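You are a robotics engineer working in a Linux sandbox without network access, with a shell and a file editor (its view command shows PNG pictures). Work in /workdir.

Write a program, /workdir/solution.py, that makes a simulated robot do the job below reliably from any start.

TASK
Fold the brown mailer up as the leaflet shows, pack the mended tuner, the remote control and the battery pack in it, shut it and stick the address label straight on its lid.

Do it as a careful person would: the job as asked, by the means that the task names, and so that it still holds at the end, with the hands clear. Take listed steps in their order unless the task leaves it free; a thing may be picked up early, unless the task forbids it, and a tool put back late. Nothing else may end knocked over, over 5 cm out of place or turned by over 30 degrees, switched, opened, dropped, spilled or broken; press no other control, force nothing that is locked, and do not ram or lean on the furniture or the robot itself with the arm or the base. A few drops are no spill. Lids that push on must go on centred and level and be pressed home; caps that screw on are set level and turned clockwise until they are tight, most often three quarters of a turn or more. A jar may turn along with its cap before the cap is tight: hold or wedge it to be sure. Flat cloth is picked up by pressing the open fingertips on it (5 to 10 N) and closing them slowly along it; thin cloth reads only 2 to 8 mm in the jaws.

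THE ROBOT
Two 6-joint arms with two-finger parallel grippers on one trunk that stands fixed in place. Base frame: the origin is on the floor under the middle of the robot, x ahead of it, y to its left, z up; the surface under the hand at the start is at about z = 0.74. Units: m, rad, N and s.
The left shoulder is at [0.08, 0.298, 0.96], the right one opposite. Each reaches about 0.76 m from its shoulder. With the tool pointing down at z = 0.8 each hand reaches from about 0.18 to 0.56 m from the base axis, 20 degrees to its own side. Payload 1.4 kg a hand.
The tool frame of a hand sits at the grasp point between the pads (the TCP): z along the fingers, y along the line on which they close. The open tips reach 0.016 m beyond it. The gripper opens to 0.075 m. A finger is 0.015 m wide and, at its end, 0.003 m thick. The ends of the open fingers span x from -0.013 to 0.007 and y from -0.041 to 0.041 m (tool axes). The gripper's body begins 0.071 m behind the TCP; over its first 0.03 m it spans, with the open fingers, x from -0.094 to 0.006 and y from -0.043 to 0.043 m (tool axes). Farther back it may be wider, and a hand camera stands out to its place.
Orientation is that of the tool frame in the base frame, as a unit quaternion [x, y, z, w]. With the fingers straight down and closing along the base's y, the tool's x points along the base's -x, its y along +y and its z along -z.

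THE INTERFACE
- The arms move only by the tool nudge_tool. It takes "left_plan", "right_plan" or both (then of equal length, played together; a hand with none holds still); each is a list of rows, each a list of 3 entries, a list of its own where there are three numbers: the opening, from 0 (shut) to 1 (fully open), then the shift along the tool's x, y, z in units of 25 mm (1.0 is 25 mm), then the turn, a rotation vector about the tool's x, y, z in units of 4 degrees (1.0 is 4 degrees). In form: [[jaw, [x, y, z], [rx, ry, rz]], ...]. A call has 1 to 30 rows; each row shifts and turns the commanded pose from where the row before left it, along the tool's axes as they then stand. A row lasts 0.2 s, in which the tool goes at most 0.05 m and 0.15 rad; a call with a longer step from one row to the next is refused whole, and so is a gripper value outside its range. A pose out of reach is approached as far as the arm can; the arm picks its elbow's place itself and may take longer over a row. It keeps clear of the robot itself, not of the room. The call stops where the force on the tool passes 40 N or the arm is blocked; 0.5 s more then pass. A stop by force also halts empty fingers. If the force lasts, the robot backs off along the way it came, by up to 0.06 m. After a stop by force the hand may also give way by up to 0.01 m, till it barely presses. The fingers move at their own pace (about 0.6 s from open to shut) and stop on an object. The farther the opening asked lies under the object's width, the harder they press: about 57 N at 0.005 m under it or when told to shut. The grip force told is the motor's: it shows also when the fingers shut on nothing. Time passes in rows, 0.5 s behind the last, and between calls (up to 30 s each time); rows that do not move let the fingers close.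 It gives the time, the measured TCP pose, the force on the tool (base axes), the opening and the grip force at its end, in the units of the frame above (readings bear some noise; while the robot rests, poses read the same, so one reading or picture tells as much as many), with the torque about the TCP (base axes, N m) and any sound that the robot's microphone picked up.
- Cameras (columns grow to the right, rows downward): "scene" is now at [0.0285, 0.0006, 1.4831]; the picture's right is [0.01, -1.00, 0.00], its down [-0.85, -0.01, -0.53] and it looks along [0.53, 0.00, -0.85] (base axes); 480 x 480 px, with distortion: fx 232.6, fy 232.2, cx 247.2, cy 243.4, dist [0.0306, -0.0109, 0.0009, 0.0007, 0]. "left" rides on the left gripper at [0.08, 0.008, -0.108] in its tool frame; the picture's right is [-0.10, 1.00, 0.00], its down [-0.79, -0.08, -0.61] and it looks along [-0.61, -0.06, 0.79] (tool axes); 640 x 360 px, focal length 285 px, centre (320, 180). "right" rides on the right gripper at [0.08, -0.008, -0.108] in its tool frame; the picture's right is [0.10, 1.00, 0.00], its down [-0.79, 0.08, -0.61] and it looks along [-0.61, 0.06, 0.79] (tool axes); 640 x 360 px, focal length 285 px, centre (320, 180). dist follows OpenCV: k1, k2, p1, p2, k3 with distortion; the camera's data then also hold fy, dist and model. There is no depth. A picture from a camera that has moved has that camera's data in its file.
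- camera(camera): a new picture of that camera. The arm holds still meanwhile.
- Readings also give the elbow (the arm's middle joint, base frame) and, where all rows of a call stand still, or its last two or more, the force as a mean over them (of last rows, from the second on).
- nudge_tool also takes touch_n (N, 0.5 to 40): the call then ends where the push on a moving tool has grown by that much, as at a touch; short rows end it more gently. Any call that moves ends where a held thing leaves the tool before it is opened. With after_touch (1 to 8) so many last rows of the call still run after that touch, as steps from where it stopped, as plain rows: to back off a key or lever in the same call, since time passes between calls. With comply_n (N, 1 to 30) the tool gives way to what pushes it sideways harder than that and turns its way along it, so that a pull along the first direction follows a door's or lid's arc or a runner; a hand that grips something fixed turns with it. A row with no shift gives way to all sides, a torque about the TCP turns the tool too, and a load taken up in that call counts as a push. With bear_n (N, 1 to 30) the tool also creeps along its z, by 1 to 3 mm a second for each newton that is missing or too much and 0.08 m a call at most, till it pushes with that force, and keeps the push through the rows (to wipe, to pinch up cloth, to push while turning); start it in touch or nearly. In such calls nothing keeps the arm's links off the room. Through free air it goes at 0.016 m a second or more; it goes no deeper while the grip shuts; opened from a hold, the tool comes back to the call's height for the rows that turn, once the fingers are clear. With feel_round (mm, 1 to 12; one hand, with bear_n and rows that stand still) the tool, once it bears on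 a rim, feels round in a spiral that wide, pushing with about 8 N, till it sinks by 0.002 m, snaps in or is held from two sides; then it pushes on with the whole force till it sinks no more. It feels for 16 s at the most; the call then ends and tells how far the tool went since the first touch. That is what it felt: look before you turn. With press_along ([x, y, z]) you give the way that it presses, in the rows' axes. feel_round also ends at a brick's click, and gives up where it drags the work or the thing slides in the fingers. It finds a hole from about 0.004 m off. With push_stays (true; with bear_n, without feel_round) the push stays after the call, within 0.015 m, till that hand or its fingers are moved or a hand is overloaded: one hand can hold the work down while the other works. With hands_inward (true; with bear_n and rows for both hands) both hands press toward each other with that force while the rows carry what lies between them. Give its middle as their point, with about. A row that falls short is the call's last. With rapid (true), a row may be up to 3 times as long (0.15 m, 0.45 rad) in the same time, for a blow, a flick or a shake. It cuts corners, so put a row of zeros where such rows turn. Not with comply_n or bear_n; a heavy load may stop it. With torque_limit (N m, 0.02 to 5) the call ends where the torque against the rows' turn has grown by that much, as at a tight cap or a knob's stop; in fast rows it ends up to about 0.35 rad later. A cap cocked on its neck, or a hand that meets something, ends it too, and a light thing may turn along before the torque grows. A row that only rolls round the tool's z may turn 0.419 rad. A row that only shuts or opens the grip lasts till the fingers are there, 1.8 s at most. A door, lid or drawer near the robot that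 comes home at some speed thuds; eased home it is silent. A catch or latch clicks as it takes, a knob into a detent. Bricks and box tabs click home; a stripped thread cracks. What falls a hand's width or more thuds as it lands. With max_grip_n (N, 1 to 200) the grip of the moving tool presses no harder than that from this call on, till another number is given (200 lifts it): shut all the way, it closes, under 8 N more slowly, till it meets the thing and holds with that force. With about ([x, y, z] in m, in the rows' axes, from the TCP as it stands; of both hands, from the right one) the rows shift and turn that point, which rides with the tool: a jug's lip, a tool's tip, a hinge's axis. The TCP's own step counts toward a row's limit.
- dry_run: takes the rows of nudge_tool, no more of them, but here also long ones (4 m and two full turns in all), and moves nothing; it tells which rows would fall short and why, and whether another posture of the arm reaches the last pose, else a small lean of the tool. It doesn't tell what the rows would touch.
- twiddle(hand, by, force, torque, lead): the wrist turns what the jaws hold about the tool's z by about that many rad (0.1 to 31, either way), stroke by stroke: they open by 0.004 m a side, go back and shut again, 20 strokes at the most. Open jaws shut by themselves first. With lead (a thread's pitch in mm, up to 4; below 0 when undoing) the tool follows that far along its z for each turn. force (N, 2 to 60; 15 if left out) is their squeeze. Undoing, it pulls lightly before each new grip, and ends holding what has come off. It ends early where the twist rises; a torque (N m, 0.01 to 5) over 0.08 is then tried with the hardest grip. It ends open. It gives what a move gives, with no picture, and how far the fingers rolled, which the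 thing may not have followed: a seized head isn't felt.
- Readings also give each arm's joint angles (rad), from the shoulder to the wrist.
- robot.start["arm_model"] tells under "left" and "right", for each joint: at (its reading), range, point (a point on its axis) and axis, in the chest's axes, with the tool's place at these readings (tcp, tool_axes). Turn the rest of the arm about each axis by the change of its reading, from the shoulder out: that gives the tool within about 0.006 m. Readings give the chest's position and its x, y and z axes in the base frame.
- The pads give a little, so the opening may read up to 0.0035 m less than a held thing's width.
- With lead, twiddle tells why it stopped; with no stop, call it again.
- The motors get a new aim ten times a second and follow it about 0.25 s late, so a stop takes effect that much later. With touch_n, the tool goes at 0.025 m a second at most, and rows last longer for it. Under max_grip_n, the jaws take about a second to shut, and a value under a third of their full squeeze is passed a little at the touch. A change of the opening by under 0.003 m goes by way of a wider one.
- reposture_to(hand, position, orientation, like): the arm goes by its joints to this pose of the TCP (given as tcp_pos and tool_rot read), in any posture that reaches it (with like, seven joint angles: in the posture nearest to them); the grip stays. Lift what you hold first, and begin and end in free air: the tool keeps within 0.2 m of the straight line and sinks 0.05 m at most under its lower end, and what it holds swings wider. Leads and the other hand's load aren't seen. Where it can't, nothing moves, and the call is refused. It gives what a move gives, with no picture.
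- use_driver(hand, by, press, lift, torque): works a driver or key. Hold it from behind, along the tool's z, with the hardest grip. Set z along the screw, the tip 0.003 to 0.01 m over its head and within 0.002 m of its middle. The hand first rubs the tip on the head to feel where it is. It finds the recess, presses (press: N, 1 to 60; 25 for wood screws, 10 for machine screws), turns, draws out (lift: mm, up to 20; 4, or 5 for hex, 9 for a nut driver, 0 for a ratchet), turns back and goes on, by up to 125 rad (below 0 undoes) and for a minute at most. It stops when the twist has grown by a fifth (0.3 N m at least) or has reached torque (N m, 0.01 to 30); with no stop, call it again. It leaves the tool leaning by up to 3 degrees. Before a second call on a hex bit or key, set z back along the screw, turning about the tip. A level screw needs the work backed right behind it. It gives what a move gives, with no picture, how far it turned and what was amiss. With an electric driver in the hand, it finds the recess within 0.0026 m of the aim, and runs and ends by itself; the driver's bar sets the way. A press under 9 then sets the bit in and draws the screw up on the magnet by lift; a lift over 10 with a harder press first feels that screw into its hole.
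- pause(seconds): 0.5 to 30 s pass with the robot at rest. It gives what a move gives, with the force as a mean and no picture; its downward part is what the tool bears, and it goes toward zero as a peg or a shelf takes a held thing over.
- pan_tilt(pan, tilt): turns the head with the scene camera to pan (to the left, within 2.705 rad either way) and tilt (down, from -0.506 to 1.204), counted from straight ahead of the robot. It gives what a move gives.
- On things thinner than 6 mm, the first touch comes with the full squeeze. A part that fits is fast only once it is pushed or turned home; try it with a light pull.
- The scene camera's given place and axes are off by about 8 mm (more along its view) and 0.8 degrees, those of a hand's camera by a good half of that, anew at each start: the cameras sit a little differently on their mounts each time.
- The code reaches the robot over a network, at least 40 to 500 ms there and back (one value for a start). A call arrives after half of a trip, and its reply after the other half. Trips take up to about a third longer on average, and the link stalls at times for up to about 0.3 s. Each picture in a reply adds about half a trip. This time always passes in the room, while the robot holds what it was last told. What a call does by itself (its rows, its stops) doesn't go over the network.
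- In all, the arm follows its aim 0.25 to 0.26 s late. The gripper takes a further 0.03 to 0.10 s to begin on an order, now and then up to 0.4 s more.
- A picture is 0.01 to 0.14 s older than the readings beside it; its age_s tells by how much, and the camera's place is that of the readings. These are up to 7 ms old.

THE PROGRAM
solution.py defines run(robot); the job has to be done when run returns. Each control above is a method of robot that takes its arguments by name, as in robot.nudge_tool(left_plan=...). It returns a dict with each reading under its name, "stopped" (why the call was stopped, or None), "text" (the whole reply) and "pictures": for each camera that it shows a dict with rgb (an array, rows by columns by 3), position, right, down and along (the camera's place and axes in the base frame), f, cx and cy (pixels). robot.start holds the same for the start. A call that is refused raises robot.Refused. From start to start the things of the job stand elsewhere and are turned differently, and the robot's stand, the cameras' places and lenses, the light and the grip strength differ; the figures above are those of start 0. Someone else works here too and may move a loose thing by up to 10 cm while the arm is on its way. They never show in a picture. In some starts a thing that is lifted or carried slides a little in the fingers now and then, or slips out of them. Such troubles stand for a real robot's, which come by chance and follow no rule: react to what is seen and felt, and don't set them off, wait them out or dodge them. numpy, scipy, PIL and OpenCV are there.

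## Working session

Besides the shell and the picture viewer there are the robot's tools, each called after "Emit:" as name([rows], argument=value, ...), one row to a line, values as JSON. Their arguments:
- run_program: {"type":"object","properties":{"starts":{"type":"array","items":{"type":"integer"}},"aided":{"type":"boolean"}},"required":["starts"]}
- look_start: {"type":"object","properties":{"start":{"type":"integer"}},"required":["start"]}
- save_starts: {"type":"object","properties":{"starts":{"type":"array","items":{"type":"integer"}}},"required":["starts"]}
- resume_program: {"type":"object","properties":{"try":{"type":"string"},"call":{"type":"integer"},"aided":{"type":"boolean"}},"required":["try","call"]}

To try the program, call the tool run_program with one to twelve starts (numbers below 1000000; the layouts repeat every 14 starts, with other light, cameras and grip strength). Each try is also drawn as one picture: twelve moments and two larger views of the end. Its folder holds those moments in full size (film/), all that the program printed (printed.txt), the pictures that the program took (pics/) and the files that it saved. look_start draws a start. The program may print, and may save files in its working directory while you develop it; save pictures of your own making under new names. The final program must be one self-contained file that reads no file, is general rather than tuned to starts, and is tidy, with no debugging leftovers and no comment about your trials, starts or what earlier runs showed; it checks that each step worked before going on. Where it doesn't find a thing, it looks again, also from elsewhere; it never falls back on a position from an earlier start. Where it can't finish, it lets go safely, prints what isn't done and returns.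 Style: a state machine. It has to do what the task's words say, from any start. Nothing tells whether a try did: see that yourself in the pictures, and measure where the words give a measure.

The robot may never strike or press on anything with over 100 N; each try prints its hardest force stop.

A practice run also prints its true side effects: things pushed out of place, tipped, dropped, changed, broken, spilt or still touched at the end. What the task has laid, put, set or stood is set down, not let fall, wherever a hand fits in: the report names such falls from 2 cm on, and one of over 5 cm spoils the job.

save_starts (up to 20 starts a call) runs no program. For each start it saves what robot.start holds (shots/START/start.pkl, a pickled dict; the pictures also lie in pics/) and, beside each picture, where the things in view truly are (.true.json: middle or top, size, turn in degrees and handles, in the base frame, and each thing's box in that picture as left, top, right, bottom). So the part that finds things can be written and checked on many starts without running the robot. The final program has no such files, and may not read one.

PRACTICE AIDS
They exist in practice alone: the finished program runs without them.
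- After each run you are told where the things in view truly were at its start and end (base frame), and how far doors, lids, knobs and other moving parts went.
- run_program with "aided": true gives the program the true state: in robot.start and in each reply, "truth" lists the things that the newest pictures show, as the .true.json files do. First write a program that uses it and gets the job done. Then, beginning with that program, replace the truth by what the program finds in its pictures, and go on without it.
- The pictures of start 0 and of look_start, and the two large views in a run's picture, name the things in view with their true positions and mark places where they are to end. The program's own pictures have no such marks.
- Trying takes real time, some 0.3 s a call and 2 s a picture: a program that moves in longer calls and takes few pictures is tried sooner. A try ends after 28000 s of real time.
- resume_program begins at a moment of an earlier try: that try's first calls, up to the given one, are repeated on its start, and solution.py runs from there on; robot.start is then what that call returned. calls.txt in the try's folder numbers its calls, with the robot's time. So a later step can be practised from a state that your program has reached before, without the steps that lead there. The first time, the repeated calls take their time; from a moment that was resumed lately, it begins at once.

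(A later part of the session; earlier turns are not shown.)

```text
truly, at the end (base frame, m): address label middle [0.466, -0.083, 0.821], turned -67.0 degrees; label feeder middle [0.377, -0.387, 0.777], turned -93.0 degrees; folded grey t-shirt middle [0.458, 0.561, 0.769], turned -89.0 degrees; folded grey t-shirt middle [0.475, 0.566, 0.749], turned -91.0 degrees; brown mailer right front ear middle [0.452, -0.172, 0.779], turned to 89.5 degrees (shut 90.0, open 0.0); brown mailer right wall top middle [0.487, -0.157, 0.815], turned to 83.3 degrees (shut 90.0, open 0.0); brown mailer right outer wall middle [0.489, -0.16, 0.778], turned to 89.6 degrees (shut 90.0, open 0.0); brown mailer right inner wall middle [0.486, -0.154, 0.779], turned to 96.1 degrees (shut 90.0, open 0.0); brown mailer right lid wing middle [0.487, -0.142, 0.793], turned to 102.8 degrees (shut 90.0, open 0.0); brown mailer tuck flap middle [0.395, -0.088, 0.793], turned to 86.8 degrees (shut 90.0, open 0.0); brown mailer front wall middle [0.386, -0.092, 0.778], turned to 84.3 degrees (shut 90.0, open 0.0); green t-shirt middle [0.628, -0.406, 0.763], its own corners (two of the hem, then the upper outer ends) [[0.696, -0.346, 0.746], [0.612, -0.427, 0.742], [0.585, -0.241, 0.741], [0.75, -0.314, 0.741]], the middle of its top edge [0.644, -0.27, 0.748], 21% lying open; brown mailer lid middle [0.456, -0.062, 0.82], turned to 90.4 degrees (shut 90.0, open 0.0)
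truly, parts that move: brown mailer left inner wall turns from 90 (shut) to 0 (open) degrees: -0 at the start, -0.3 to 110.5 on the way, 90.2 at the end; brown mailer left wall top turns from 90 (shut) to 0 (open) degrees: -0 at the start, -0.2 to 97.9 on the way, 89.1 at the end; brown mailer front wall turns from 90 (shut) to 0 (open) degrees: 0 at the start, 0 to 92.1 on the way, 84.3 at the end; brown mailer right front ear turns from 90 (shut) to 0 (open) degrees: 0 at the start, 0 to 172 on the way, 89.5 at the end; brown mailer left outer wall turns from 90 (shut) to 0 (open) degrees: 0.1 at the start, -0 to 90.4 on the way, 89.6 at the end; brown mailer left front ear turns from 90 (shut) to 0 (open) degrees: -0 at the start, -0 to 172 on the way, 89.5 at the end; brown mailer right outer wall turns from 90 (shut) to 0 (open) degrees: 0 at the start, -0.1 to 90.9 on the way, 89.6 at the end; brown mailer left back ear turns from 90 (shut) to 0 (open) degrees: 0 at the start, -5.7 to 172 on the way, 89.5 at the end
take_wing: the wing does not stay bent
take_wing: the wing does not stay bent
bend_lid_wings: the arms were stopped in row 4 (right hand): the arm was blocked; the commanded pose is now the measured one
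The mailer is folded, packed, shut and labelled.

start 160: the program ran to its end; ended at 1072 s after 705 calls; force stops 1, the hardest at 40 N; side effects: none; picture: runs/118_start160/film.png
truly, at the start (base frame, m): brown mailer middle [0.298, 0.047, 0.741], turned -74.0 degrees; mended tuner middle [0.492, 0.353, 0.749], turned -19.0 degrees; brown mailer inside top [0.302, 0.049, 0.743], turned -74.0 degrees; remote control middle [0.335, 0.376, 0.748], turned -68.0 degrees; battery pack middle [0.642, 0.268, 0.748], turned 142.0 degrees; address label middle [0.338, -0.325, 0.815], turned -104.0 degrees; brown mailer front wall middle [0.201, 0.02, 0.741], turned to 0.0 degrees (shut 90.0, open 0.0); brown mailer right front ear middle [0.238, -0.104, 0.741], turned to -0.0 degrees (shut 90.0, open 0.0); brown mailer right outer wall middle [0.336, -0.087, 0.741], turned to -0.0 degrees (shut 90.0, open 0.0); brown mailer back wall middle [0.395, 0.075, 0.741], turned to -0.0 degrees (shut 90.0, open 0.0); brown mailer left inner wall middle [0.237, 0.258, 0.741], turned to 0.0 degrees (shut 90.0, open 0.0); brown mailer right wall top middle [0.347, -0.125, 0.741], turned to 0.0 degrees (shut 90.0, open 0.0); brown mailer left wall top middle [0.248, 0.22, 0.741], turned to 0.0 degrees (shut 90.0, open 0.0); brown mailer left outer wall middle [0.259, 0.182, 0.741], turned to 0.0 degrees (shut 90.0, open 0.0); brown mailer left front ear middle [0.167, 0.144, 0.741], turned to -0.0 degrees (shut 90.0, open 0.0); brown mailer right back ear middle [0.429, -0.049, 0.741], turned to 0.0 degrees (shut 90.0, open 0.0)
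truly, at the end (base frame, m): address label middle [0.465, -0.025, 0.814], turned -67.0 degrees; label feeder middle [0.37, -0.333, 0.777], turned -104.0 degrees; folded grey t-shirt middle [0.408, 0.612, 0.769], turned -88.0 degrees; folded grey t-shirt middle [0.426, 0.617, 0.749], turned -91.0 degrees; green t-shirt middle [0.578, -0.356, 0.763], its own corners (two of the hem, then the upper outer ends) [[0.646, -0.297, 0.746], [0.562, -0.377, 0.742], [0.535, -0.191, 0.741], [0.7, -0.264, 0.742]], the middle of its top edge [0.594, -0.221, 0.748], 21% lying open; brown mailer left wall top middle [0.419, 0.087, 0.815], turned to 88.4 degrees (shut 90.0, open 0.0); brown mailer left outer wall middle [0.418, 0.09, 0.778], turned to 89.6 degrees (shut 90.0, open 0.0); brown mailer right front ear middle [0.464, -0.112, 0.779], turned to 89.5 degrees (shut 90.0, open 0.0); brown mailer left lid wing middle [0.424, 0.081, 0.785], turned to 89.2 degrees (shut 90.0, open 0.0); brown mailer right wall top middle [0.499, -0.097, 0.815], turned to 85.6 degrees (shut 90.0, open 0.0)
truly, parts that move: brown mailer front wall turns from 90 (shut) to 0 (open) degrees: 0 at the start, -1.2 to 92.1 on the way, 84.3 at the end; brown mailer right front ear turns from 90 (shut) to 0 (open) degrees: -0 at the start, -0 to 172 on the way, 89.5 at the end; brown mailer right outer wall turns from 90 (shut) to 0 (open) degrees: -0 at the start, -0.1 to 90.5 on the way, 89.6 at the end; brown mailer back wall turns from 90 (shut) to 0 (open) degrees: -0 at the start, -0 to 91.1 on the way, 90.4 at the end; brown mailer left inner wall turns from 90 (shut) to 0 (open) degrees: 0 at the start, -1.2 to 110.4 on the way, 90.9 at the end; brown mailer right wall top turns from 90 (shut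) to 0 (open) degrees: 0 at the start, -0.1 to 90.9 on the way, 85.6 at the end; brown mailer left wall top turns from 90 (shut) to 0 (open) degrees: 0 at the start, -0.9 to 99.6 on the way, 88.4 at the end; brown mailer left outer wall turns from 90 (shut) to 0 (open) degrees: 0 at the start, -0.5 to 90.4 on the way, 89.6 at the end
The mailer is folded, packed, shut and labelled.

start 147: the program ran to its end; ended at 1061 s after 730 calls; force stops 0; side effects: none; picture: runs/118_start147/film.png
truly, at the start (base frame, m): brown mailer middle [0.339, -0.079, 0.741], turned -87.0 degrees; mended tuner middle [0.462, 0.175, 0.749], turned 24.0 degrees; brown mailer inside top [0.343, -0.079, 0.743], turned -87.0 degrees; remote control middle [0.224, 0.223, 0.748], turned -91.0 degrees; battery pack middle [0.563, 0.225, 0.748], turned -43.0 degrees; address label middle [0.284, -0.462, 0.815], turned -100.0 degrees; folded grey t-shirt middle [0.358, 0.461, 0.769], turned -89.0 degrees; folded grey t-shirt middle [0.375, 0.466, 0.749], turned -91.0 degrees; brown mailer front wall middle [0.238, -0.084, 0.741], turned to 0.0 degrees (shut 90.0, open 0.0); brown mailer right outer wall middle [0.345, -0.219, 0.741], turned to -0.0 degrees (shut 90.0, open 0.0); brown mailer right front ear middle [0.245, -0.212, 0.741], turned to -0.0 degrees (shut 90.0, open 0.0); brown mailer back wall middle [0.439, -0.074, 0.741], turned to 0.0 degrees (shut 90.0, open 0.0); brown mailer right wall top middle [0.347, -0.259, 0.741], turned to 0.0 degrees (shut 90.0, open 0.0); brown mailer right back ear middle [0.444, -0.203, 0.741], turned to 0.0 degrees (shut 90.0, open 0.0); brown mailer right inner wall middle [0.349, -0.298, 0.741], turned to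 0.0 degrees (shut 90.0, open 0.0); brown mailer left outer wall middle [0.332, 0.061, 0.741], turned to 0.0 degrees (shut 90.0, open 0.0)
truly, at the end (base frame, m): address label middle [0.455, -0.081, 0.814], turned -73.0 degrees; label feeder middle [0.317, -0.468, 0.777], turned -100.0 degrees; folded grey t-shirt middle [0.357, 0.466, 0.769], turned -85.0 degrees; folded grey t-shirt middle [0.376, 0.467, 0.749], turned -90.0 degrees; green t-shirt middle [0.528, -0.506, 0.763], its own corners (two of the hem, then the upper outer ends) [[0.596, -0.446, 0.746], [0.512, -0.527, 0.742], [0.485, -0.341, 0.741], [0.65, -0.414, 0.742]], the middle of its top edge [0.544, -0.371, 0.748], 21% lying open; white button middle [0.287, 0.689, 0.755], turned -90.0 degrees; brown mailer right front ear middle [0.449, -0.165, 0.779], turned to 89.6 degrees (shut 90.0, open 0.0); brown mailer right wall top middle [0.486, -0.153, 0.815], turned to 87.5 degrees (shut 90.0, open 0.0); black socket collar middle [0.34, 0.705, 0.753], turned -90.0 degrees; range knob middle [0.395, 0.7, 0.76], turned -90.0 degrees; black button middle [0.287, 0.731, 0.755], turned -90.0 degrees; brown mailer right outer wall middle [0.487, -0.156, 0.778], turned to 89.6 degrees (shut 90.0, open 0.0); brown mailer right inner wall middle [0.485, -0.149, 0.779], turned to 92.0 degrees (shut 90.0, open 0.0); brown mailer right lid wing middle [0.483, -0.139, 0.785], turned to 102.9 degrees (shut 90.0, open 0.0); red socket collar middle [0.34, 0.751, 0.753], turned -90.0 degrees; brown mailer front wall middle [0.391, -0.079, 0.778], turned to 84.3 degrees (shut 90.0, open 0.0)
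truly, parts that move: brown mailer front wall turns from 90 (shut) to 0 (open) degrees: 0 at the start, 0 to 92.7 on the way, 84.3 at the end; brown mailer right outer wall turns from 90 (shut) to 0 (open) degrees: -0 at the start, -0.2 to 90.4 on the way, 89.6 at the end; brown mailer right front ear turns from 90 (shut) to 0 (open) degrees: -0 at the start, -0 to 172 on the way, 89.6 at the end; brown mailer back wall turns from 90 (shut) to 0 (open) degrees: 0 at the start, 0 to 93.8 on the way, 90.6 at the end; brown mailer right wall top turns from 90 (shut) to 0 (open) degrees: 0 at the start, -0.4 to 91.6 on the way, 87.5 at the end; brown mailer right back ear turns from 90 (shut) to 0 (open) degrees: 0 at the start, -5.4 to 168.7 on the way, 89.6 at the end; brown mailer right inner wall turns from 90 (shut) to 0 (open) degrees: 0 at the start, -0.6 to 112 on the way, 92 at the end; brown mailer left outer wall turns from 90 (shut) to 0 (open) degrees: 0 at the start, 0 to 90.4 on the way, 89.6 at the end
The mailer is folded, packed, shut and labelled.

start 148: the program ran to its end; ended at 1082 s after 752 calls; force stops 0; side effects: none; picture: runs/118_start148/film.png
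truly, at the start (base frame, m): brown mailer middle [0.266, -0.03, 0.741], turned -121.0 degrees; mended tuner middle [0.439, 0.241, 0.749], turned -176.0 degrees; brown mailer inside top [0.269, -0.032, 0.743], turned -121.0 degrees; remote control middle [0.244, 0.238, 0.748], turned -72.0 degrees; battery pack middle [0.496, 0.154, 0.748], turned 26.0 degrees; address label middle [0.265, -0.473, 0.815], turned -90.0 degrees; brown mailer right lid wing middle [0.376, -0.235, 0.741], turned to 0.0 degrees (shut 90.0, open 0.0); brown mailer right back ear middle [0.285, -0.192, 0.741], turned to 0.0 degrees (shut 90.0, open 0.0); brown mailer lid middle [0.437, -0.132, 0.741], turned to -0.0 degrees (shut 90.0, open 0.0); brown mailer back wall middle [0.352, -0.082, 0.741], turned to -0.0 degrees (shut 90.0, open 0.0); brown mailer right outer wall middle [0.194, -0.15, 0.741], turned to -0.0 degrees (shut 90.0, open 0.0); brown mailer tuck flap middle [0.519, -0.181, 0.741], turned to -0.0 degrees (shut 90.0, open 0.0); brown mailer left front ear middle [0.247, 0.131, 0.741], turned to -0.0 degrees (shut 90.0, open 0.0); brown mailer left wall top middle [0.358, 0.124, 0.741], turned to 0.0 degrees (shut 90.0, open 0.0); brown mailer left outer wall middle [0.337, 0.09, 0.741], turned to -0.0 degrees (shut 90.0, open 0.0); brown mailer left inner wall middle [0.378, 0.158, 0.741], turned to 0.0 degrees (shut 90.0, open 0.0)
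truly, at the end (base frame, m): address label middle [0.465, -0.08, 0.814], turned -74.0 degrees; label feeder middle [0.298, -0.473, 0.777], turned -90.0 degrees; folded grey t-shirt middle [0.356, 0.465, 0.769], turned -87.0 degrees; folded grey t-shirt middle [0.376, 0.467, 0.749], turned -91.0 degrees; green t-shirt middle [0.528, -0.506, 0.763], its own corners (two of the hem, then the upper outer ends) [[0.596, -0.447, 0.746], [0.512, -0.527, 0.742], [0.485, -0.341, 0.741], [0.65, -0.414, 0.742]], the middle of its top edge [0.544, -0.371, 0.748], 21% lying open; brown mailer right front ear middle [0.447, -0.164, 0.779], turned to 89.7 degrees (shut 90.0, open 0.0); black socket collar middle [0.34, 0.705, 0.753], turned -90.0 degrees; brown mailer right wall top middle [0.484, -0.154, 0.815], turned to 87.7 degrees (shut 90.0, open 0.0); range knob middle [0.395, 0.7, 0.76], turned -90.0 degrees; brown mailer right outer wall middle [0.485, -0.157, 0.778], turned to 89.6 degrees (shut 90.0, open 0.0); brown mailer right inner wall middle [0.483, -0.15, 0.779], turned to 91.7 degrees (shut 90.0, open 0.0); brown mailer right lid wing middle [0.482, -0.14, 0.785], turned to 103.0 degrees (shut 90.0, open 0.0); red socket collar middle [0.34, 0.751, 0.753], turned -90.0 degrees; display block middle [0.457, 0.71, 0.755], turned -90.0 degrees; brown mailer front wall middle [0.392, -0.076, 0.778], turned to 84.3 degrees (shut 90.0, open 0.0); brown mailer tuck flap middle [0.398, -0.074, 0.777], turned to 87.7 degrees (shut 90.0, open 0.0)
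truly, parts that move: brown mailer right lid wing turns from 90 (shut) to 0 (open) degrees: 0 at the start, -11.1 to 172 on the way, 103 at the end; brown mailer right back ear turns from 90 (shut) to 0 (open) degrees: 0 at the start, -5.4 to 170.8 on the way, 89.6 at the end; brown mailer lid turns from 90 (shut) to 0 (open) degrees: -0 at the start, -30.5 to 91.8 on the way, 91.8 at the end; brown mailer back wall turns from 90 (shut) to 0 (open) degrees: -0 at the start, -0 to 92.7 on the way, 90.3 at the end; brown mailer right outer wall turns from 90 (shut) to 0 (open) degrees: -0 at the start, -0 to 90.4 on the way, 89.6 at the end; brown mailer tuck flap turns from 90 (shut) to 0 (open) degrees: -0 at the start, -2 to 116.7 on the way, 87.7 at the end; brown mailer left front ear turns from 90 (shut) to 0 (open) degrees: -0 at the start, -0 to 172 on the way, 89.6 at the end; brown mailer left wall top turns from 90 (shut) to 0 (open) degrees: 0 at the start, 0 to 99.2 on the way, 88.4 at the end
The mailer is folded, packed, shut and labelled.

start 149: the program ran to its end; ended at 839 s after 427 calls; force stops 0; side effects: none; picture: runs/118_start149/film.png
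truly, at the start (base frame, m): brown mailer middle [0.355, 0.123, 0.741], turned -97.0 degrees; mended tuner middle [0.639, 0.32, 0.749], turned -2.0 degrees; brown mailer inside top [0.359, 0.123, 0.743], turned -97.0 degrees; remote control middle [0.323, 0.42, 0.748], turned -74.0 degrees; battery pack middle [0.601, 0.417, 0.748], turned -97.0 degrees; address label middle [0.317, -0.223, 0.815], turned -112.0 degrees; brown mailer right front ear middle [0.24, 0.008, 0.741], turned to -0.0 degrees (shut 90.0, open 0.0); brown mailer right outer wall middle [0.337, -0.016, 0.741], turned to 0.0 degrees (shut 90.0, open 0.0); brown mailer right wall top middle [0.332, -0.055, 0.741], turned to 0.0 degrees (shut 90.0, open 0.0); brown mailer left inner wall middle [0.383, 0.341, 0.741], turned to 0.0 degrees (shut 90.0, open 0.0); brown mailer right inner wall middle [0.327, -0.094, 0.741], turned to 0.0 degrees (shut 90.0, open 0.0); brown mailer left wall top middle [0.378, 0.302, 0.741], turned to 0.0 degrees (shut 90.0, open 0.0); brown mailer left outer wall middle [0.373, 0.262, 0.741], turned to -0.0 degrees (shut 90.0, open 0.0); brown mailer left front ear middle [0.273, 0.264, 0.741], turned to -0.0 degrees (shut 90.0, open 0.0); brown mailer front wall middle [0.255, 0.136, 0.741], turned to 0.0 degrees (shut 90.0, open 0.0); brown mailer right back ear middle [0.437, -0.017, 0.741], turned to 0.0 degrees (shut 90.0, open 0.0)
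truly, at the end (base frame, m): brown mailer middle [0.322, 0.134, 0.798], turned -92.0 degrees; mended tuner middle [0.494, 0.435, 0.749], turned 17.0 degrees; remote control middle [0.323, 0.42, 0.748], turned -74.0 degrees; battery pack middle [0.588, 0.453, 0.748], turned -73.0 degrees; address label middle [0.317, -0.223, 0.815], turned -112.0 degrees; brown mailer left front ear middle [0.335, 0.236, 0.873], turned to 85.9 degrees (shut 90.0, open 0.0); brown mailer left wall top middle [0.38, 0.281, 0.827], turned to 34.3 degrees (shut 90.0, open 0.0); brown mailer left outer wall middle [0.351, 0.259, 0.811], turned to 51.8 degrees (shut 90.0, open 0.0); brown mailer left inner wall middle [0.397, 0.249, 0.837], turned to 66.3 degrees (shut 90.0, open 0.0); label feeder middle [0.347, -0.235, 0.777], turned -112.0 degrees; brown mailer front wall middle [0.306, 0.135, 0.886], turned to 54.3 degrees (shut 90.0, open 0.0); brown mailer left back ear middle [0.391, 0.232, 0.771], turned to 88.8 degrees (shut 90.0, open 0.0); brown mailer left lid wing middle [0.493, 0.248, 0.742], turned to -0.7 degrees (shut 90.0, open 0.0); folded grey t-shirt middle [0.458, 0.661, 0.769], turned -89.0 degrees; brown mailer right inner wall middle [0.322, -0.085, 0.802], turned to 1.1 degrees (shut 90.0, open 0.0); folded grey t-shirt middle [0.475, 0.666, 0.749], turned -91.0 degrees
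truly, parts that move: brown mailer right front ear turns from 90 (shut) to 0 (open) degrees: -0 at the start, -0 to 172 on the way, 82 at the end; brown mailer right outer wall turns from 90 (shut) to 0 (open) degrees: 0 at the start, -0.1 to 15.6 on the way, 3.5 at the end; brown mailer right wall top turns from 90 (shut) to 0 (open) degrees: 0 at the start, 0 to 1 on the way, 1 at the end; brown mailer left inner wall turns from 90 (shut) to 0 (open) degrees: 0 at the start, 0 to 119.9 on the way, 66.3 at the end; brown mailer right inner wall turns from 90 (shut) to 0 (open) degrees: 0 at the start, 0 to 1.1 on the way, 1.1 at the end; brown mailer left wall top turns from 90 (shut) to 0 (open) degrees: 0 at the start, 0 to 69.7 on the way, 34.3 at the end; brown mailer left outer wall turns from 90 (shut) to 0 (open) degrees: -0 at the start, -0.1 to 90.4 on the way, 51.8 at the end; brown mailer left front ear turns from 90 (shut) to 0 (open) degrees: -0 at the start, -0 to 172 on the way, 85.9 at the end
latch_side: the side's tabs did not click home
assess: the mailer does not look as it should
assess: the mailer does not look as it should
assess: the mailer does not look as it should
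assess: the mailer does not look as it should
assess: the mailer does not look as it should
Not done: the mailer is not folded up; the mended tuner is not packed; the battery pack is not packed; the remote control is not packed; the lid is not shut; the address label is not stuck straight on the lid

start 150: the program ran to its end; ended at 1090 s after 696 calls; force stops 0; side effects: none; picture: runs/118_start150/film.png
truly, at the start (base frame, m): brown mailer middle [0.368, 0.023, 0.741], turned -72.0 degrees; mended tuner middle [0.51, 0.296, 0.749], turned -34.0 degrees; brown mailer inside top [0.372, 0.024, 0.743], turned -72.0 degrees; remote control middle [0.313, 0.327, 0.748], turned 59.0 degrees; battery pack middle [0.631, 0.276, 0.748], turned -116.0 degrees; address label middle [0.297, -0.359, 0.815], turned -102.0 degrees; brown mailer left inner wall middle [0.3, 0.231, 0.741], turned to 0.0 degrees (shut 90.0, open 0.0); brown mailer left wall top middle [0.313, 0.194, 0.741], turned to 0.0 degrees (shut 90.0, open 0.0); brown mailer left outer wall middle [0.325, 0.156, 0.741], turned to 0.0 degrees (shut 90.0, open 0.0); brown mailer left back ear middle [0.423, 0.176, 0.741], turned to 0.0 degrees (shut 90.0, open 0.0); brown mailer front wall middle [0.273, -0.008, 0.741], turned to 0.0 degrees (shut 90.0, open 0.0); brown mailer right front ear middle [0.314, -0.13, 0.741], turned to -0.0 degrees (shut 90.0, open 0.0); brown mailer left front ear middle [0.234, 0.115, 0.741], turned to -0.0 degrees (shut 90.0, open 0.0); brown mailer right outer wall middle [0.412, -0.11, 0.741], turned to -0.0 degrees (shut 90.0, open 0.0); brown mailer left lid wing middle [0.521, 0.198, 0.741], turned to 0.0 degrees (shut 90.0, open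 0.0); brown mailer right wall top middle [0.424, -0.148, 0.741], turned to 0.0 degrees (shut 90.0, open 0.0)
truly, at the end (base frame, m): address label middle [0.456, -0.078, 0.814], turned -76.0 degrees; label feeder middle [0.329, -0.366, 0.777], turned -102.0 degrees; folded grey t-shirt middle [0.408, 0.561, 0.769], turned -89.0 degrees; folded grey t-shirt middle [0.425, 0.566, 0.749], turned -91.0 degrees; brown mailer right front ear middle [0.442, -0.163, 0.779], turned to 89.5 degrees (shut 90.0, open 0.0); brown mailer right wall top middle [0.479, -0.153, 0.815], turned to 86.9 degrees (shut 90.0, open 0.0); green t-shirt middle [0.578, -0.406, 0.763], its own corners (two of the hem, then the upper outer ends) [[0.646, -0.346, 0.746], [0.562, -0.427, 0.742], [0.535, -0.241, 0.741], [0.7, -0.314, 0.742]], the middle of its top edge [0.594, -0.27, 0.748], 21% lying open; brown mailer right outer wall middle [0.48, -0.156, 0.778], turned to 89.6 degrees (shut 90.0, open 0.0); brown mailer right inner wall middle [0.478, -0.149, 0.779], turned to 92.5 degrees (shut 90.0, open 0.0); brown mailer right lid wing middle [0.477, -0.139, 0.785], turned to 103.0 degrees (shut 90.0, open 0.0); brown mailer front wall middle [0.388, -0.073, 0.778], turned to 84.4 degrees (shut 90.0, open 0.0); brown mailer tuck flap middle [0.394, -0.072, 0.777], turned to 88.1 degrees (shut 90.0, open 0.0)
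truly, parts that move: brown mailer left inner wall turns from 90 (shut) to 0 (open) degrees: 0 at the start, -0.3 to 111.4 on the way, 89.8 at the end; brown mailer left wall top turns from 90 (shut) to 0 (open) degrees: 0 at the start, -0.1 to 99.7 on the way, 89.6 at the end; brown mailer left outer wall turns from 90 (shut) to 0 (open) degrees: 0 at the start, -0.4 to 90.4 on the way, 89.6 at the end; brown mailer left back ear turns from 90 (shut) to 0 (open) degrees: 0 at the start, -4.6 to 171.1 on the way, 89.6 at the end; brown mailer front wall turns from 90 (shut) to 0 (open) degrees: 0 at the start, 0 to 92.1 on the way, 84.4 at the end; brown mailer right front ear turns from 90 (shut) to 0 (open) degrees: -0 at the start, -0 to 172 on the way, 89.5 at the end; brown mailer left front ear turns from 90 (shut) to 0 (open) degrees: -0 at the start, -0 to 172 on the way, 89.6 at the end; brown mailer right outer wall turns from 90 (shut) to 0 (open) degrees: -0 at the start, -0 to 90.4 on the way, 89.6 at the end
The mailer is folded, packed, shut and labelled.

start 152: the program ran to its end; ended at 1305 s after 677 calls; force stops 0; side effects: none; picture: runs/118_start152/film.png
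truly, at the start (base frame, m): brown mailer middle [0.362, -0.006, 0.741], turned -93.0 degrees; mended tuner middle [0.496, 0.294, 0.749], turned -1.0 degrees; brown mailer inside top [0.366, -0.006, 0.743], turned -93.0 degrees; remote control middle [0.332, 0.303, 0.748], turned -89.0 degrees; battery pack middle [0.663, 0.245, 0.748], turned -66.0 degrees; address label middle [0.357, -0.433, 0.815], turned -68.0 degrees; label feeder middle [0.388, -0.421, 0.777], turned -68.0 degrees; brown mailer left inner wall middle [0.374, 0.213, 0.741], turned to 0.0 degrees (shut 90.0, open 0.0); brown mailer left wall top middle [0.372, 0.174, 0.741], turned to 0.0 degrees (shut 90.0, open 0.0); brown mailer left outer wall middle [0.37, 0.134, 0.741], turned to 0.0 degrees (shut 90.0, open 0.0); brown mailer left front ear middle [0.27, 0.129, 0.741], turned to -0.0 degrees (shut 90.0, open 0.0); brown mailer left back ear middle [0.468, 0.117, 0.741], turned to 0.0 degrees (shut 90.0, open 0.0); brown mailer front wall middle [0.262, 0.0, 0.741], turned to 0.0 degrees (shut 90.0, open 0.0); brown mailer right inner wall middle [0.35, -0.224, 0.741], turned to 0.0 degrees (shut 90.0, open 0.0); green t-shirt middle [0.628, -0.456, 0.763], its own corners (two of the hem, then the upper outer ends) [[0.696, -0.397, 0.746], [0.612, -0.477, 0.742], [0.585, -0.291, 0.741], [0.75, -0.364, 0.742]], the middle of its top edge [0.644, -0.321, 0.748], 21% lying open; brown mailer left lid wing middle [0.568, 0.102, 0.741], turned to 0.0 degrees (shut 90.0, open 0.0)
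truly, at the end (base frame, m): address label middle [0.454, -0.082, 0.814], turned -75.0 degrees; label feeder middle [0.388, -0.421, 0.777], turned -68.0 degrees; folded grey t-shirt middle [0.459, 0.511, 0.769], turned -89.0 degrees; folded grey t-shirt middle [0.476, 0.516, 0.749], turned -91.0 degrees; brown mailer right front ear middle [0.442, -0.166, 0.779], turned to 89.8 degrees (shut 90.0, open 0.0); brown mailer right wall top middle [0.479, -0.156, 0.815], turned to 88.4 degrees (shut 90.0, open 0.0); brown mailer right outer wall middle [0.48, -0.159, 0.778], turned to 89.6 degrees (shut 90.0, open 0.0); brown mailer right inner wall middle [0.478, -0.152, 0.779], turned to 91.1 degrees (shut 90.0, open 0.0); brown mailer right lid wing middle [0.477, -0.142, 0.785], turned to 103.0 degrees (shut 90.0, open 0.0); brown mailer front wall middle [0.388, -0.077, 0.778], turned to 84.4 degrees (shut 90.0, open 0.0); green t-shirt middle [0.628, -0.456, 0.763], its own corners (two of the hem, then the upper outer ends) [[0.696, -0.397, 0.746], [0.612, -0.477, 0.742], [0.585, -0.291, 0.741], [0.75, -0.364, 0.741]], the middle of its top edge [0.644, -0.321, 0.748], 21% lying open; brown mailer tuck flap middle [0.394, -0.075, 0.777], turned to 87.6 degrees (shut 90.0, open 0.0); brown mailer lid middle [0.454, -0.059, 0.812], turned to 91.9 degrees (shut 90.0, open 0.0)
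truly, parts that move: brown mailer left inner wall turns from 90 (shut) to 0 (open) degrees: 0 at the start, -0.2 to 111.2 on the way, 91.1 at the end; brown mailer left wall top turns from 90 (shut) to 0 (open) degrees: 0 at the start, -0.2 to 98.2 on the way, 88.3 at the end; brown mailer left outer wall turns from 90 (shut) to 0 (open) degrees: 0 at the start, -0.2 to 90.4 on the way, 89.6 at the end; brown mailer left front ear turns from 90 (shut) to 0 (open) degrees: -0 at the start, -0 to 172 on the way, 89.7 at the end; brown mailer left back ear turns from 90 (shut) to 0 (open) degrees: 0 at the start, -5 to 172 on the way, 89.6 at the end; brown mailer front wall turns from 90 (shut) to 0 (open) degrees: 0 at the start, 0 to 92.1 on the way, 84.4 at the end; brown mailer right inner wall turns from 90 (shut) to 0 (open) degrees: 0 at the start, 0 to 105.9 on the way, 91.1 at the end; brown mailer left lid wing turns from 90 (shut) to 0 (open) degrees: 0 at the start, -26.6 to 133 on the way, 89.2 at the end
The mailer is folded, packed, shut and labelled.
```

View /workdir/runs/118_start145/film.png

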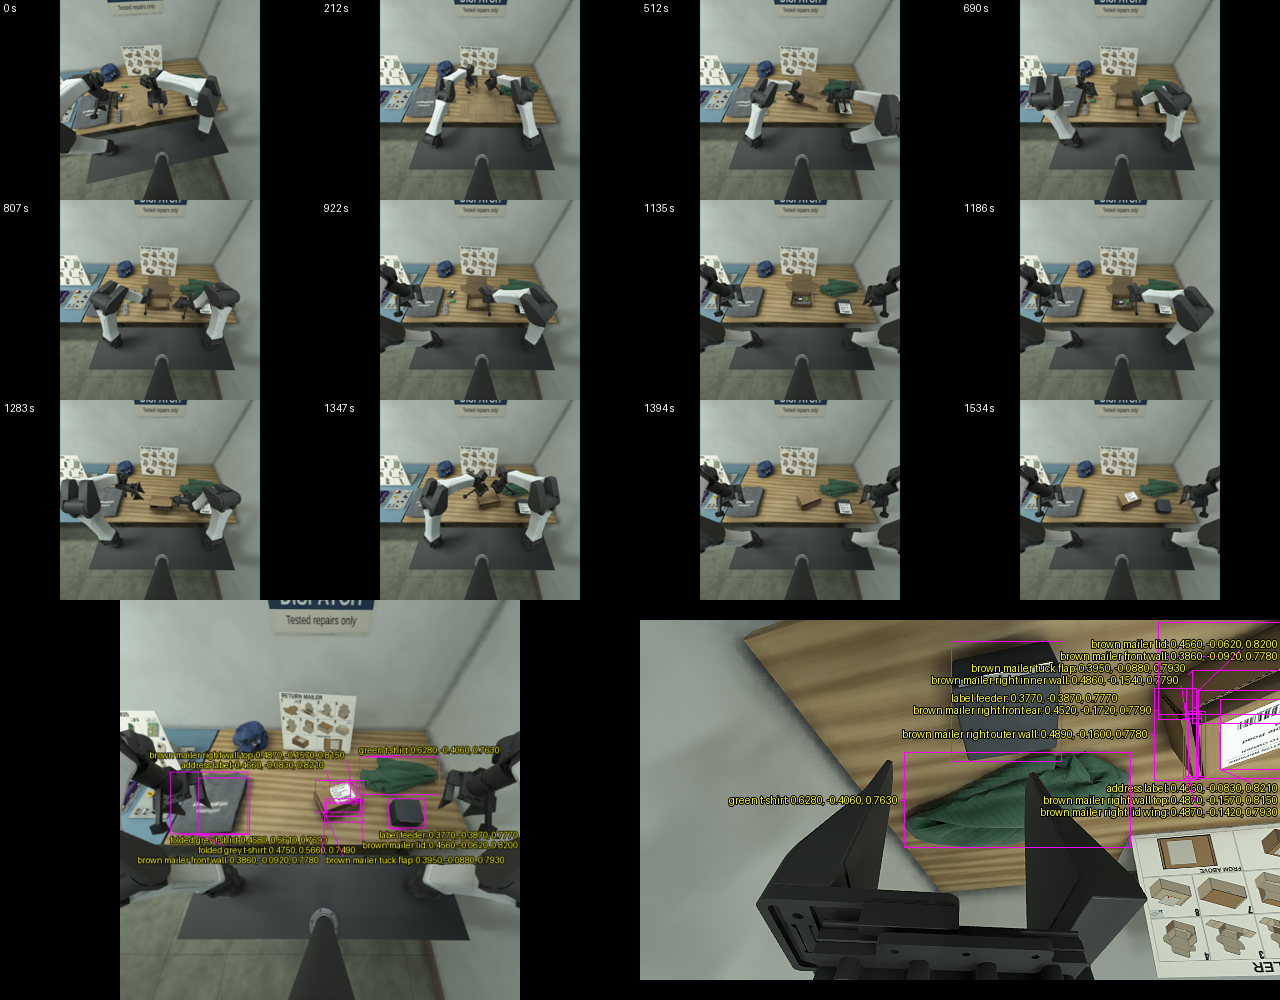

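```bash
cd /workdir; cat cp.py; cat src/dev.py; cat build.sh; cat src/exp74.py; ls runs/118_start145; ls runs/118_start145/pics | tail -5; head -5 runs/118_start145/calls.txt
```

```text
"""cp.py RUNDIR:call[,call] ... : the pictures taken by these calls"""
import sys,glob,os,cv2,numpy as np
from lib import save,grid
ims=[]
for a in sys.argv[1:]:
    run,cs=a.split(':')
    calls=[int(l.split()[0]) for l in open(f'runs/{run}/calls.txt') if l.split()[-1]=='camera']
    P=[f for f in glob.glob(f'runs/{run}/pics/*.png') if not os.path.basename(f).startswith('000')]
    P.sort(key=lambda f:int(os.path.basename(f).split('_')[0]))
    for c in cs.split(','):
        f=P[calls.index(int(c))]; im=cv2.imread(f)[...,::-1]
        im=cv2.resize(im[130:265,120:360],None,fx=8/3,fy=8/3,interpolation=cv2.INTER_CUBIC) if 'scene' in f else im[::-1,::-1]
        im=np.clip(255*(im/255.)**0.7,0,255).astype(np.uint8).copy(); cv2.putText(im,f'{run[4:]} {c}',(5,20),0,0.7,(255,0,0),2); ims.append(im)
save(grid(ims,2))

# ---------------------------------------------------------------- development helpers
import pickle, time, io, traceback
_cks = open('cks.pkl', 'wb')
np.set_printoptions(precision=4, suppress=True, linewidth=220)
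SHORT = {'front wall': 'F', 'back wall': 'B', 'lid': 'Lid', 'tuck flap': 'T', 'left front ear': 'lfe', 'right front ear': 'rfe', 'left back ear': 'lbe', 'right back ear': 'rbe',
         'left outer wall': 'lo', 'left wall top': 'lt', 'left inner wall': 'li', 'right outer wall': 'ro', 'right wall top': 'rt', 'right inner wall': 'ri', 'left lid wing': 'lw', 'right lid wing': 'rw'}
TR = {}
FRESH = set(); SEEN = set()
_log = open('log.txt', 'w')
_print = print
def print(*a):
    _print(*a, file=_log, flush=True)
def note(r):
    FRESH.clear()
    for t in r.get('truth') or []:
        TR[t['name']] = t; FRESH.add(t['name']); SEEN.add(t['name'])
    extra = [l for l in r['text'].split('\n') if not l.startswith(('t:', 'left_', 'right_', 'chest', 'head', 'left joints', 'right joints', 'taken', 'stops so far'))]
    if extra: print('   !!', ' | '.join(extra)[:400])
_take = Body.take
def take(self, r):
    _take(self, r); note(r)
    for a in self.arms.values():
        if getattr(a, 'miss', 0) > 0.002: print('   !! miss', a.hand, round(a.miss * 1000), np.degrees(a.q_goal).round().astype(int)); a.miss = 0
    b = io.BytesIO(); keep = self.__dict__.pop('views', None); _P(b).dump((self, dict(TR), self.robot.n))
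    if keep is not None: self.views = keep
    pickle.dump((self.robot.n, b.getvalue()), _cks); _cks.flush()
    if HALT and r['stopped'] and ('limit' in r['text'] or 'blocked' in r['text']): show(self, 'HALT'); raise SystemExit
HALT = False
Body.take = take
def true_box():
    t = TR['brown mailer']
    return vec(*t['centre'][:2], 0.74), rot(Z, t['yaw'] + 90)
def show(b, tag='', who='lr'):
    t = TR['brown mailer']; o, R = b.box.o, b.box.R
    s = ' '.join(f"{v}={TR['brown mailer ' + k]['now']:.0f}" for k, v in SHORT.items() if 'brown mailer ' + k in FRESH and abs(TR['brown mailer ' + k]['now'] - SHOWN.get(k, 0)) > 1.2 and not SHOWN.update({k: TR['brown mailer ' + k]['now']}))
    f = lambda v: '(' + ','.join(f'{round(x * 1000)}' for x in v) + ')'
    print(f"#{b.robot.n} {tag}: {f(t['centre'][:2])}y{t['yaw'] + 90:.0f}{' t%d' % t['tilt'] if t['tilt'] else ''} {s} |", ' '.join(f"{a.hand[0]}e{f(R.T @ (a.now.p - a.goal.p))}F{f(R.T @ a.force / 1000)}" + (f'w{a.width * 1000:.1f}' if 0.0005 < a.width < 0.015 else '') for a in b.arms.values() if a.hand[0] in who))
SHOWN = {}
class Spy:
    def __init__(s, robot): s.r = robot; s.n = 0; s.start = robot.start; s.Refused = robot.Refused; note(robot.start)
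    def __getattr__(s, k):
        def f(**kw):
            s.n += 1
            r = getattr(s.r, k)(**kw)
            if k == 'camera': note(r)
            return r
        return f
class _P(pickle.Pickler):
    def persistent_id(s, o):
        if isinstance(o, Spy): return 'robot'
        if isinstance(o, type) and o.__module__ == Spy.__module__ and globals().get(o.__name__) is o: return o.__name__
def freeze(o, name):
    with open(name, 'wb') as f: _P(f).dump(o)
def thaw(name, robot=None):
    u = pickle.Unpickler.__new__(type('U', (pickle.Unpickler,), {'persistent_load': lambda s, k: robot if k == 'robot' else globals()[k]}))
    u.__init__(open(name, 'rb') if isinstance(name, str) else io.BytesIO(name)); return u.load()
def ck(j, name):
    freeze((j, dict(TR), j.robot.n), f'ck_{name}.pkl'); print(f'## checkpoint {name}: call {j.robot.n} t {j.reply["t"]}')
def stored(path, call):
    f = open(f'/workdir/runs/{path}/cks.pkl', 'rb'); got = None
    while f.peek(1):
        n, b = pickle.load(f)
        if n <= call: got = b
    return got
def resume(robot, path, call=None):
    spy = Spy(robot); fresh = dict(TR)
    j, tr, spy.n = thaw(stored(path, call) if call else '/workdir/runs/' + path + '.pkl', spy); TR.update(tr); TR.update(fresh)
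    spy.n = call or spy.n
    if hasattr(type(robot), 'adopt'): robot.adopt(j)
    return j
def retrack(j):
    if hasattr(type(j.robot.r),'adopt'): return
    t=TR['brown mailer']
    if not hasattr(j,'bias'): j.bias=(j.box.o[:2]-t['centre'][:2],j.box.yaw-t['yaw'])
    j.box=Frame([*(j.bias[0]+t['centre'][:2]),TABLE],j.bias[1]+t['yaw'])

import sys
_move = Body.move
def move(self, *keys, **kw):
    fr = sys._getframe(1)
    while fr.f_code.co_name in ('move', 'grip'): fr = fr.f_back
    try: _move(self, *keys, **kw)
    finally:
        if self.box is not None and TR: show(self, f'{fr.f_code.co_name}+{fr.f_lineno - fr.f_code.co_firstlineno}', ''.join(a.hand[0] for a in self.both if any(a in k for k in keys)))
Body.move = move
def mocked(j): return hasattr(type(j.robot.r), 'adopt')
def true_name(k):
    n, s = (k, 0) if isinstance(k, str) else k
    return 'brown mailer ' + {0: '', 1: 'left ', -1: 'right '}[s] + {'front': 'front wall', 'back': 'back wall', 'tuck': 'tuck flap', 'outer': 'outer wall', 'top': 'wall top', 'inner': 'inner wall', 'wing': 'lid wing'}.get(n, n)
_data = open('looks.pkl', 'wb')
_track, _match = track_mailer, Bench.match_mailer
def match_mailer(j, reach, guesses):
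    global track_mailer
    if mocked(j): return []
    fr = sys._getframe(1)
    if fr.f_code.co_name == 'locate': fr = fr.f_back
    tag = f'{fr.f_code.co_name}+{fr.f_lineno - fr.f_code.co_firstlineno}'; SEEN.clear(); first = []
    loose = tuple(k for k in reach if reach[k] > 6)
    def track_mailer(views, frame, folds, reach):
        t0 = time.process_time(); B, f, q = _track(views, frame, folds, reach); t0 = time.process_time() - t0
        if not first:
            first.append(1); views = [copy(v) for v in views]
            for v in views: v.rgb = cv2.imencode('.jpg', v.rgb, [cv2.IMWRITE_JPEG_QUALITY, 97])[1]; v.robot = v.raw = None
            b = io.BytesIO(); _P(b).dump((j, views, loose, {k: TR[k] for k in SEEN})); pickle.dump((j.robot.n, tag, b.getvalue()), _data); _data.flush()
        s = ''
        if 'brown mailer' in SEEN:
            t = TR['brown mailer']; T = Frame([*(t['centre'][:2] + j.bias[0]), TABLE], t['yaw'] + j.bias[1])
            s = 'err(%.0f,%.0f,%.1f) ' % (*T.into(B.o)[:2] * 1e3, B.yaw - T.yaw)
        tf = {k: TR[true_name(k)]['now'] for k in f if true_name(k) in SEEN}
        print(f'   LOOK#{j.robot.n} {tag} q{q:.2f} {t0:.1f}s mv(%.0f,%.0f,%.0f)' % (*frame.into(B.o)[:2] * 1e3, B.yaw - frame.yaw), s + ' '.join(f"{SHORT[true_name(k)[13:]]}={f[k]:.0f}" + (f'/{tf[k]:.0f}' if k in tf else '') for k in f if k in loose and k in reach or k in ('back', 'lid', 'tuck', *WINGS) and abs(f[k] - tf.get(k, folds[k])) > 4))
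        return B, f, q
    return _match(j, reach, guesses)
Bench.match_mailer = match_mailer
_places = Job.choose_places
def choose_places(j):
    _places(j); print('PLAN', j.flat_place.o[:2].round(3), [np.degrees(a.offset).round(1) for a in j.both if not mocked(j)])
    if TR: t = TR['brown mailer']; j.bias = (j.box.o[:2] - t['centre'][:2], j.box.yaw - t['yaw']); print('bias', j.bias)
Job.choose_places = choose_places
_parking = Job.plan_parking
def plan_parking(j, thing, *zones):
    t0 = time.process_time(); f = j.goods[thing]
    r = _parking(j, thing, *zones)
    if not r: print('PLAN fails', thing.name, f.o, f.yaw, f'{time.process_time() - t0:.0f}s'); return
    print('PLAN', thing.name, f.o[:2].round(2), round(wrap(f.yaw, 180)), r[0], '->', r[1].o[:2].round(2), round(r[1].yaw), f'{time.process_time() - t0:.0f}s'); return r
Job.plan_parking = plan_parking
_find = find_thing
def find_thing(view, thing, near, *a):
    F, m = _find(view, thing, near, *a); t = TR.get(thing.name) if thing.name in FRESH else None
    print(f'   FIND {thing.name[:6]} {getattr(getattr(view, "arm", 0), "hand", "scene")} m{m:.2f}', (F.o[:2] * 1e3).round(), f'{F.yaw:.1f}',
          'err(%.0f,%.0f,%.1f) z%.3f t%d' % (*(F.o[:2] - t['centre'][:2]) * 1e3, wrap(F.yaw - t['yaw'], 90), t['centre'][2], t['tilt']) if t else '')
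    return F, m
COUNT = {}
def machine(j, state, until=()):
    global holds, STATE
    if mocked(j):
        holds = lambda *a: True
        globals()['require'] = lambda *a: None
        Body.clicks = property(lambda s: s.robot.n, lambda s, v: None)
    while state not in (*until, 'done'):
        print(f'## {state} call {j.robot.n} t {j.reply["t"]:.0f}', time.strftime('%H:%M:%S'))
        STATE = state; state = j.step(state)
        if state in ('release', 'give_up'):
            print('## FAILED', STATE); j.look(); j.look(j.left); j.look(j.right)
        if state == 'release' and (j.failures.total() > DEV_FAILS or j.reply['t'] > DEV_TIME) or j.reply['t'] > DEV_TIME + 350 and STATE != 'give_up' and state != 'done': state = 'give_up'
    print(f'## {state} call {j.robot.n} t {j.reply["t"]:.0f}', time.strftime('%H:%M:%S'), dict(j.failures), list(j.left_undone()))
DEV_FAILS, DEV_TIME = 5, 1650
Job.gains = dict.fromkeys((*HANDS, "scene"), np.ones(3))
def pick(robot, *points):
    for path, call in points:
        TR.clear(); j = resume(robot, path, call)
        if abs(j.reply['t'] - robot.start['t']) < 2.5: return j
    raise SystemExit('no checkpoint at %f' % robot.start['t'])
cat src/[a-z]_*.py src/dev.py src/$1.py > solution.py
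def run(robot):
    j=pick(robot,('111_start118',231),('112_start118',308))
    if j.robot.n==231:
        j.bear_on(j.right,12)
        machine(j,'square_front_wall',('change_sides','release'))
    else:
        j.near_place=Frame([0.405,*j.fold_place.o[1:]],j.fold_place.yaw)
        machine(j,'retake_wing',('hold_right_ears','release'))
calls.txt
film
film.png
pics
printed.txt
solution.py
852_right.png
853_scene.json
853_scene.png
854_left.json
854_left.png
1 3.1 s nudge_tool
2 4.6 s pan_tilt
3 6.1 s pause
4 6.5 s camera
5 13.7 s nudge_tool
```

```bash
cd /workdir && grep camera runs/118_start145/calls.txt | awk '{printf "%s:%d ", $1,$2}' | tr ' ' '\n' | tail -95 | tr '\n' ' '; echo; ls runs/118_start145/pics/*.png | tail -95 | xargs -n1 basename | sed 's/.png//' | tr '\n' ' '; echo; grep camera runs/118_start149/calls.txt | awk '{printf "%s:%d ", $1,$2}' | tr ' ' '\n' | tail -75 | tr '\n' ' '
```

```text
465:861 466:861 472:874 473:875 474:875 496:921 497:921 498:922 507:938 508:939 509:940 513:948 516:953 519:958 526:971 527:972 528:973 536:988 540:996 543:1001 550:1014 551:1015 552:1016 560:1033 564:1041 567:1046 574:1059 575:1060 576:1061 584:1077 594:1101 595:1102 596:1102 611:1133 612:1134 613:1134 616:1145 617:1146 618:1146 619:1153 620:1154 621:1154 626:1166 627:1167 628:1168 638:1184 639:1185 640:1186 644:1196 645:1196 646:1197 658:1234 659:1235 660:1235 669:1259 670:1260 671:1261 679:1282 680:1282 681:1283 694:1316 695:1316 696:1317 699:1321 700:1322 701:1323 710:1341 711:1341 712:1342 715:1346 716:1346 717:1347 726:1363 727:1364 728:1365 731:1369 732:1369 733:1370 742:1386 743:1386 744:1387 747:1394 750:1398 765:1430 766:1431 767:1432 771:1443 783:1466 784:1467 785:1468 786:1469 817:1526 818:1527 819:1528 820:1529 
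499_right 500_scene 506_left 507_right 508_scene 530_left 531_right 532_scene 541_left 542_right 543_scene 547_scene 550_left 553_left 560_left 561_right 562_scene 570_left 574_scene 577_left 584_left 585_right 586_scene 594_left 598_scene 601_left 608_left 609_right 610_scene 618_left 628_left 629_right 630_scene 645_left 646_right 647_scene 650_left 651_right 652_scene 653_left 654_right 655_scene 660_left 661_right 662_scene 672_left 673_right 674_scene 678_left 679_right 680_scene 692_left 693_right 694_scene 703_left 704_right 705_scene 713_left 714_right 715_scene 728_left 729_right 730_scene 733_left 734_right 735_scene 744_left 745_right 746_scene 749_left 750_right 751_scene 760_left 761_right 762_scene 765_left 766_right 767_scene 776_left 777_right 778_scene 781_scene 784_right 799_left 800_right 801_scene 805_left 817_left 818_right 819_scene 820_left 851_left 852_right 853_scene 854_left 
```

```bash
cd /workdir && python3 cp.py 118_start145:584,616,617,710,711,715,726,817
```

```text
(no output)
```

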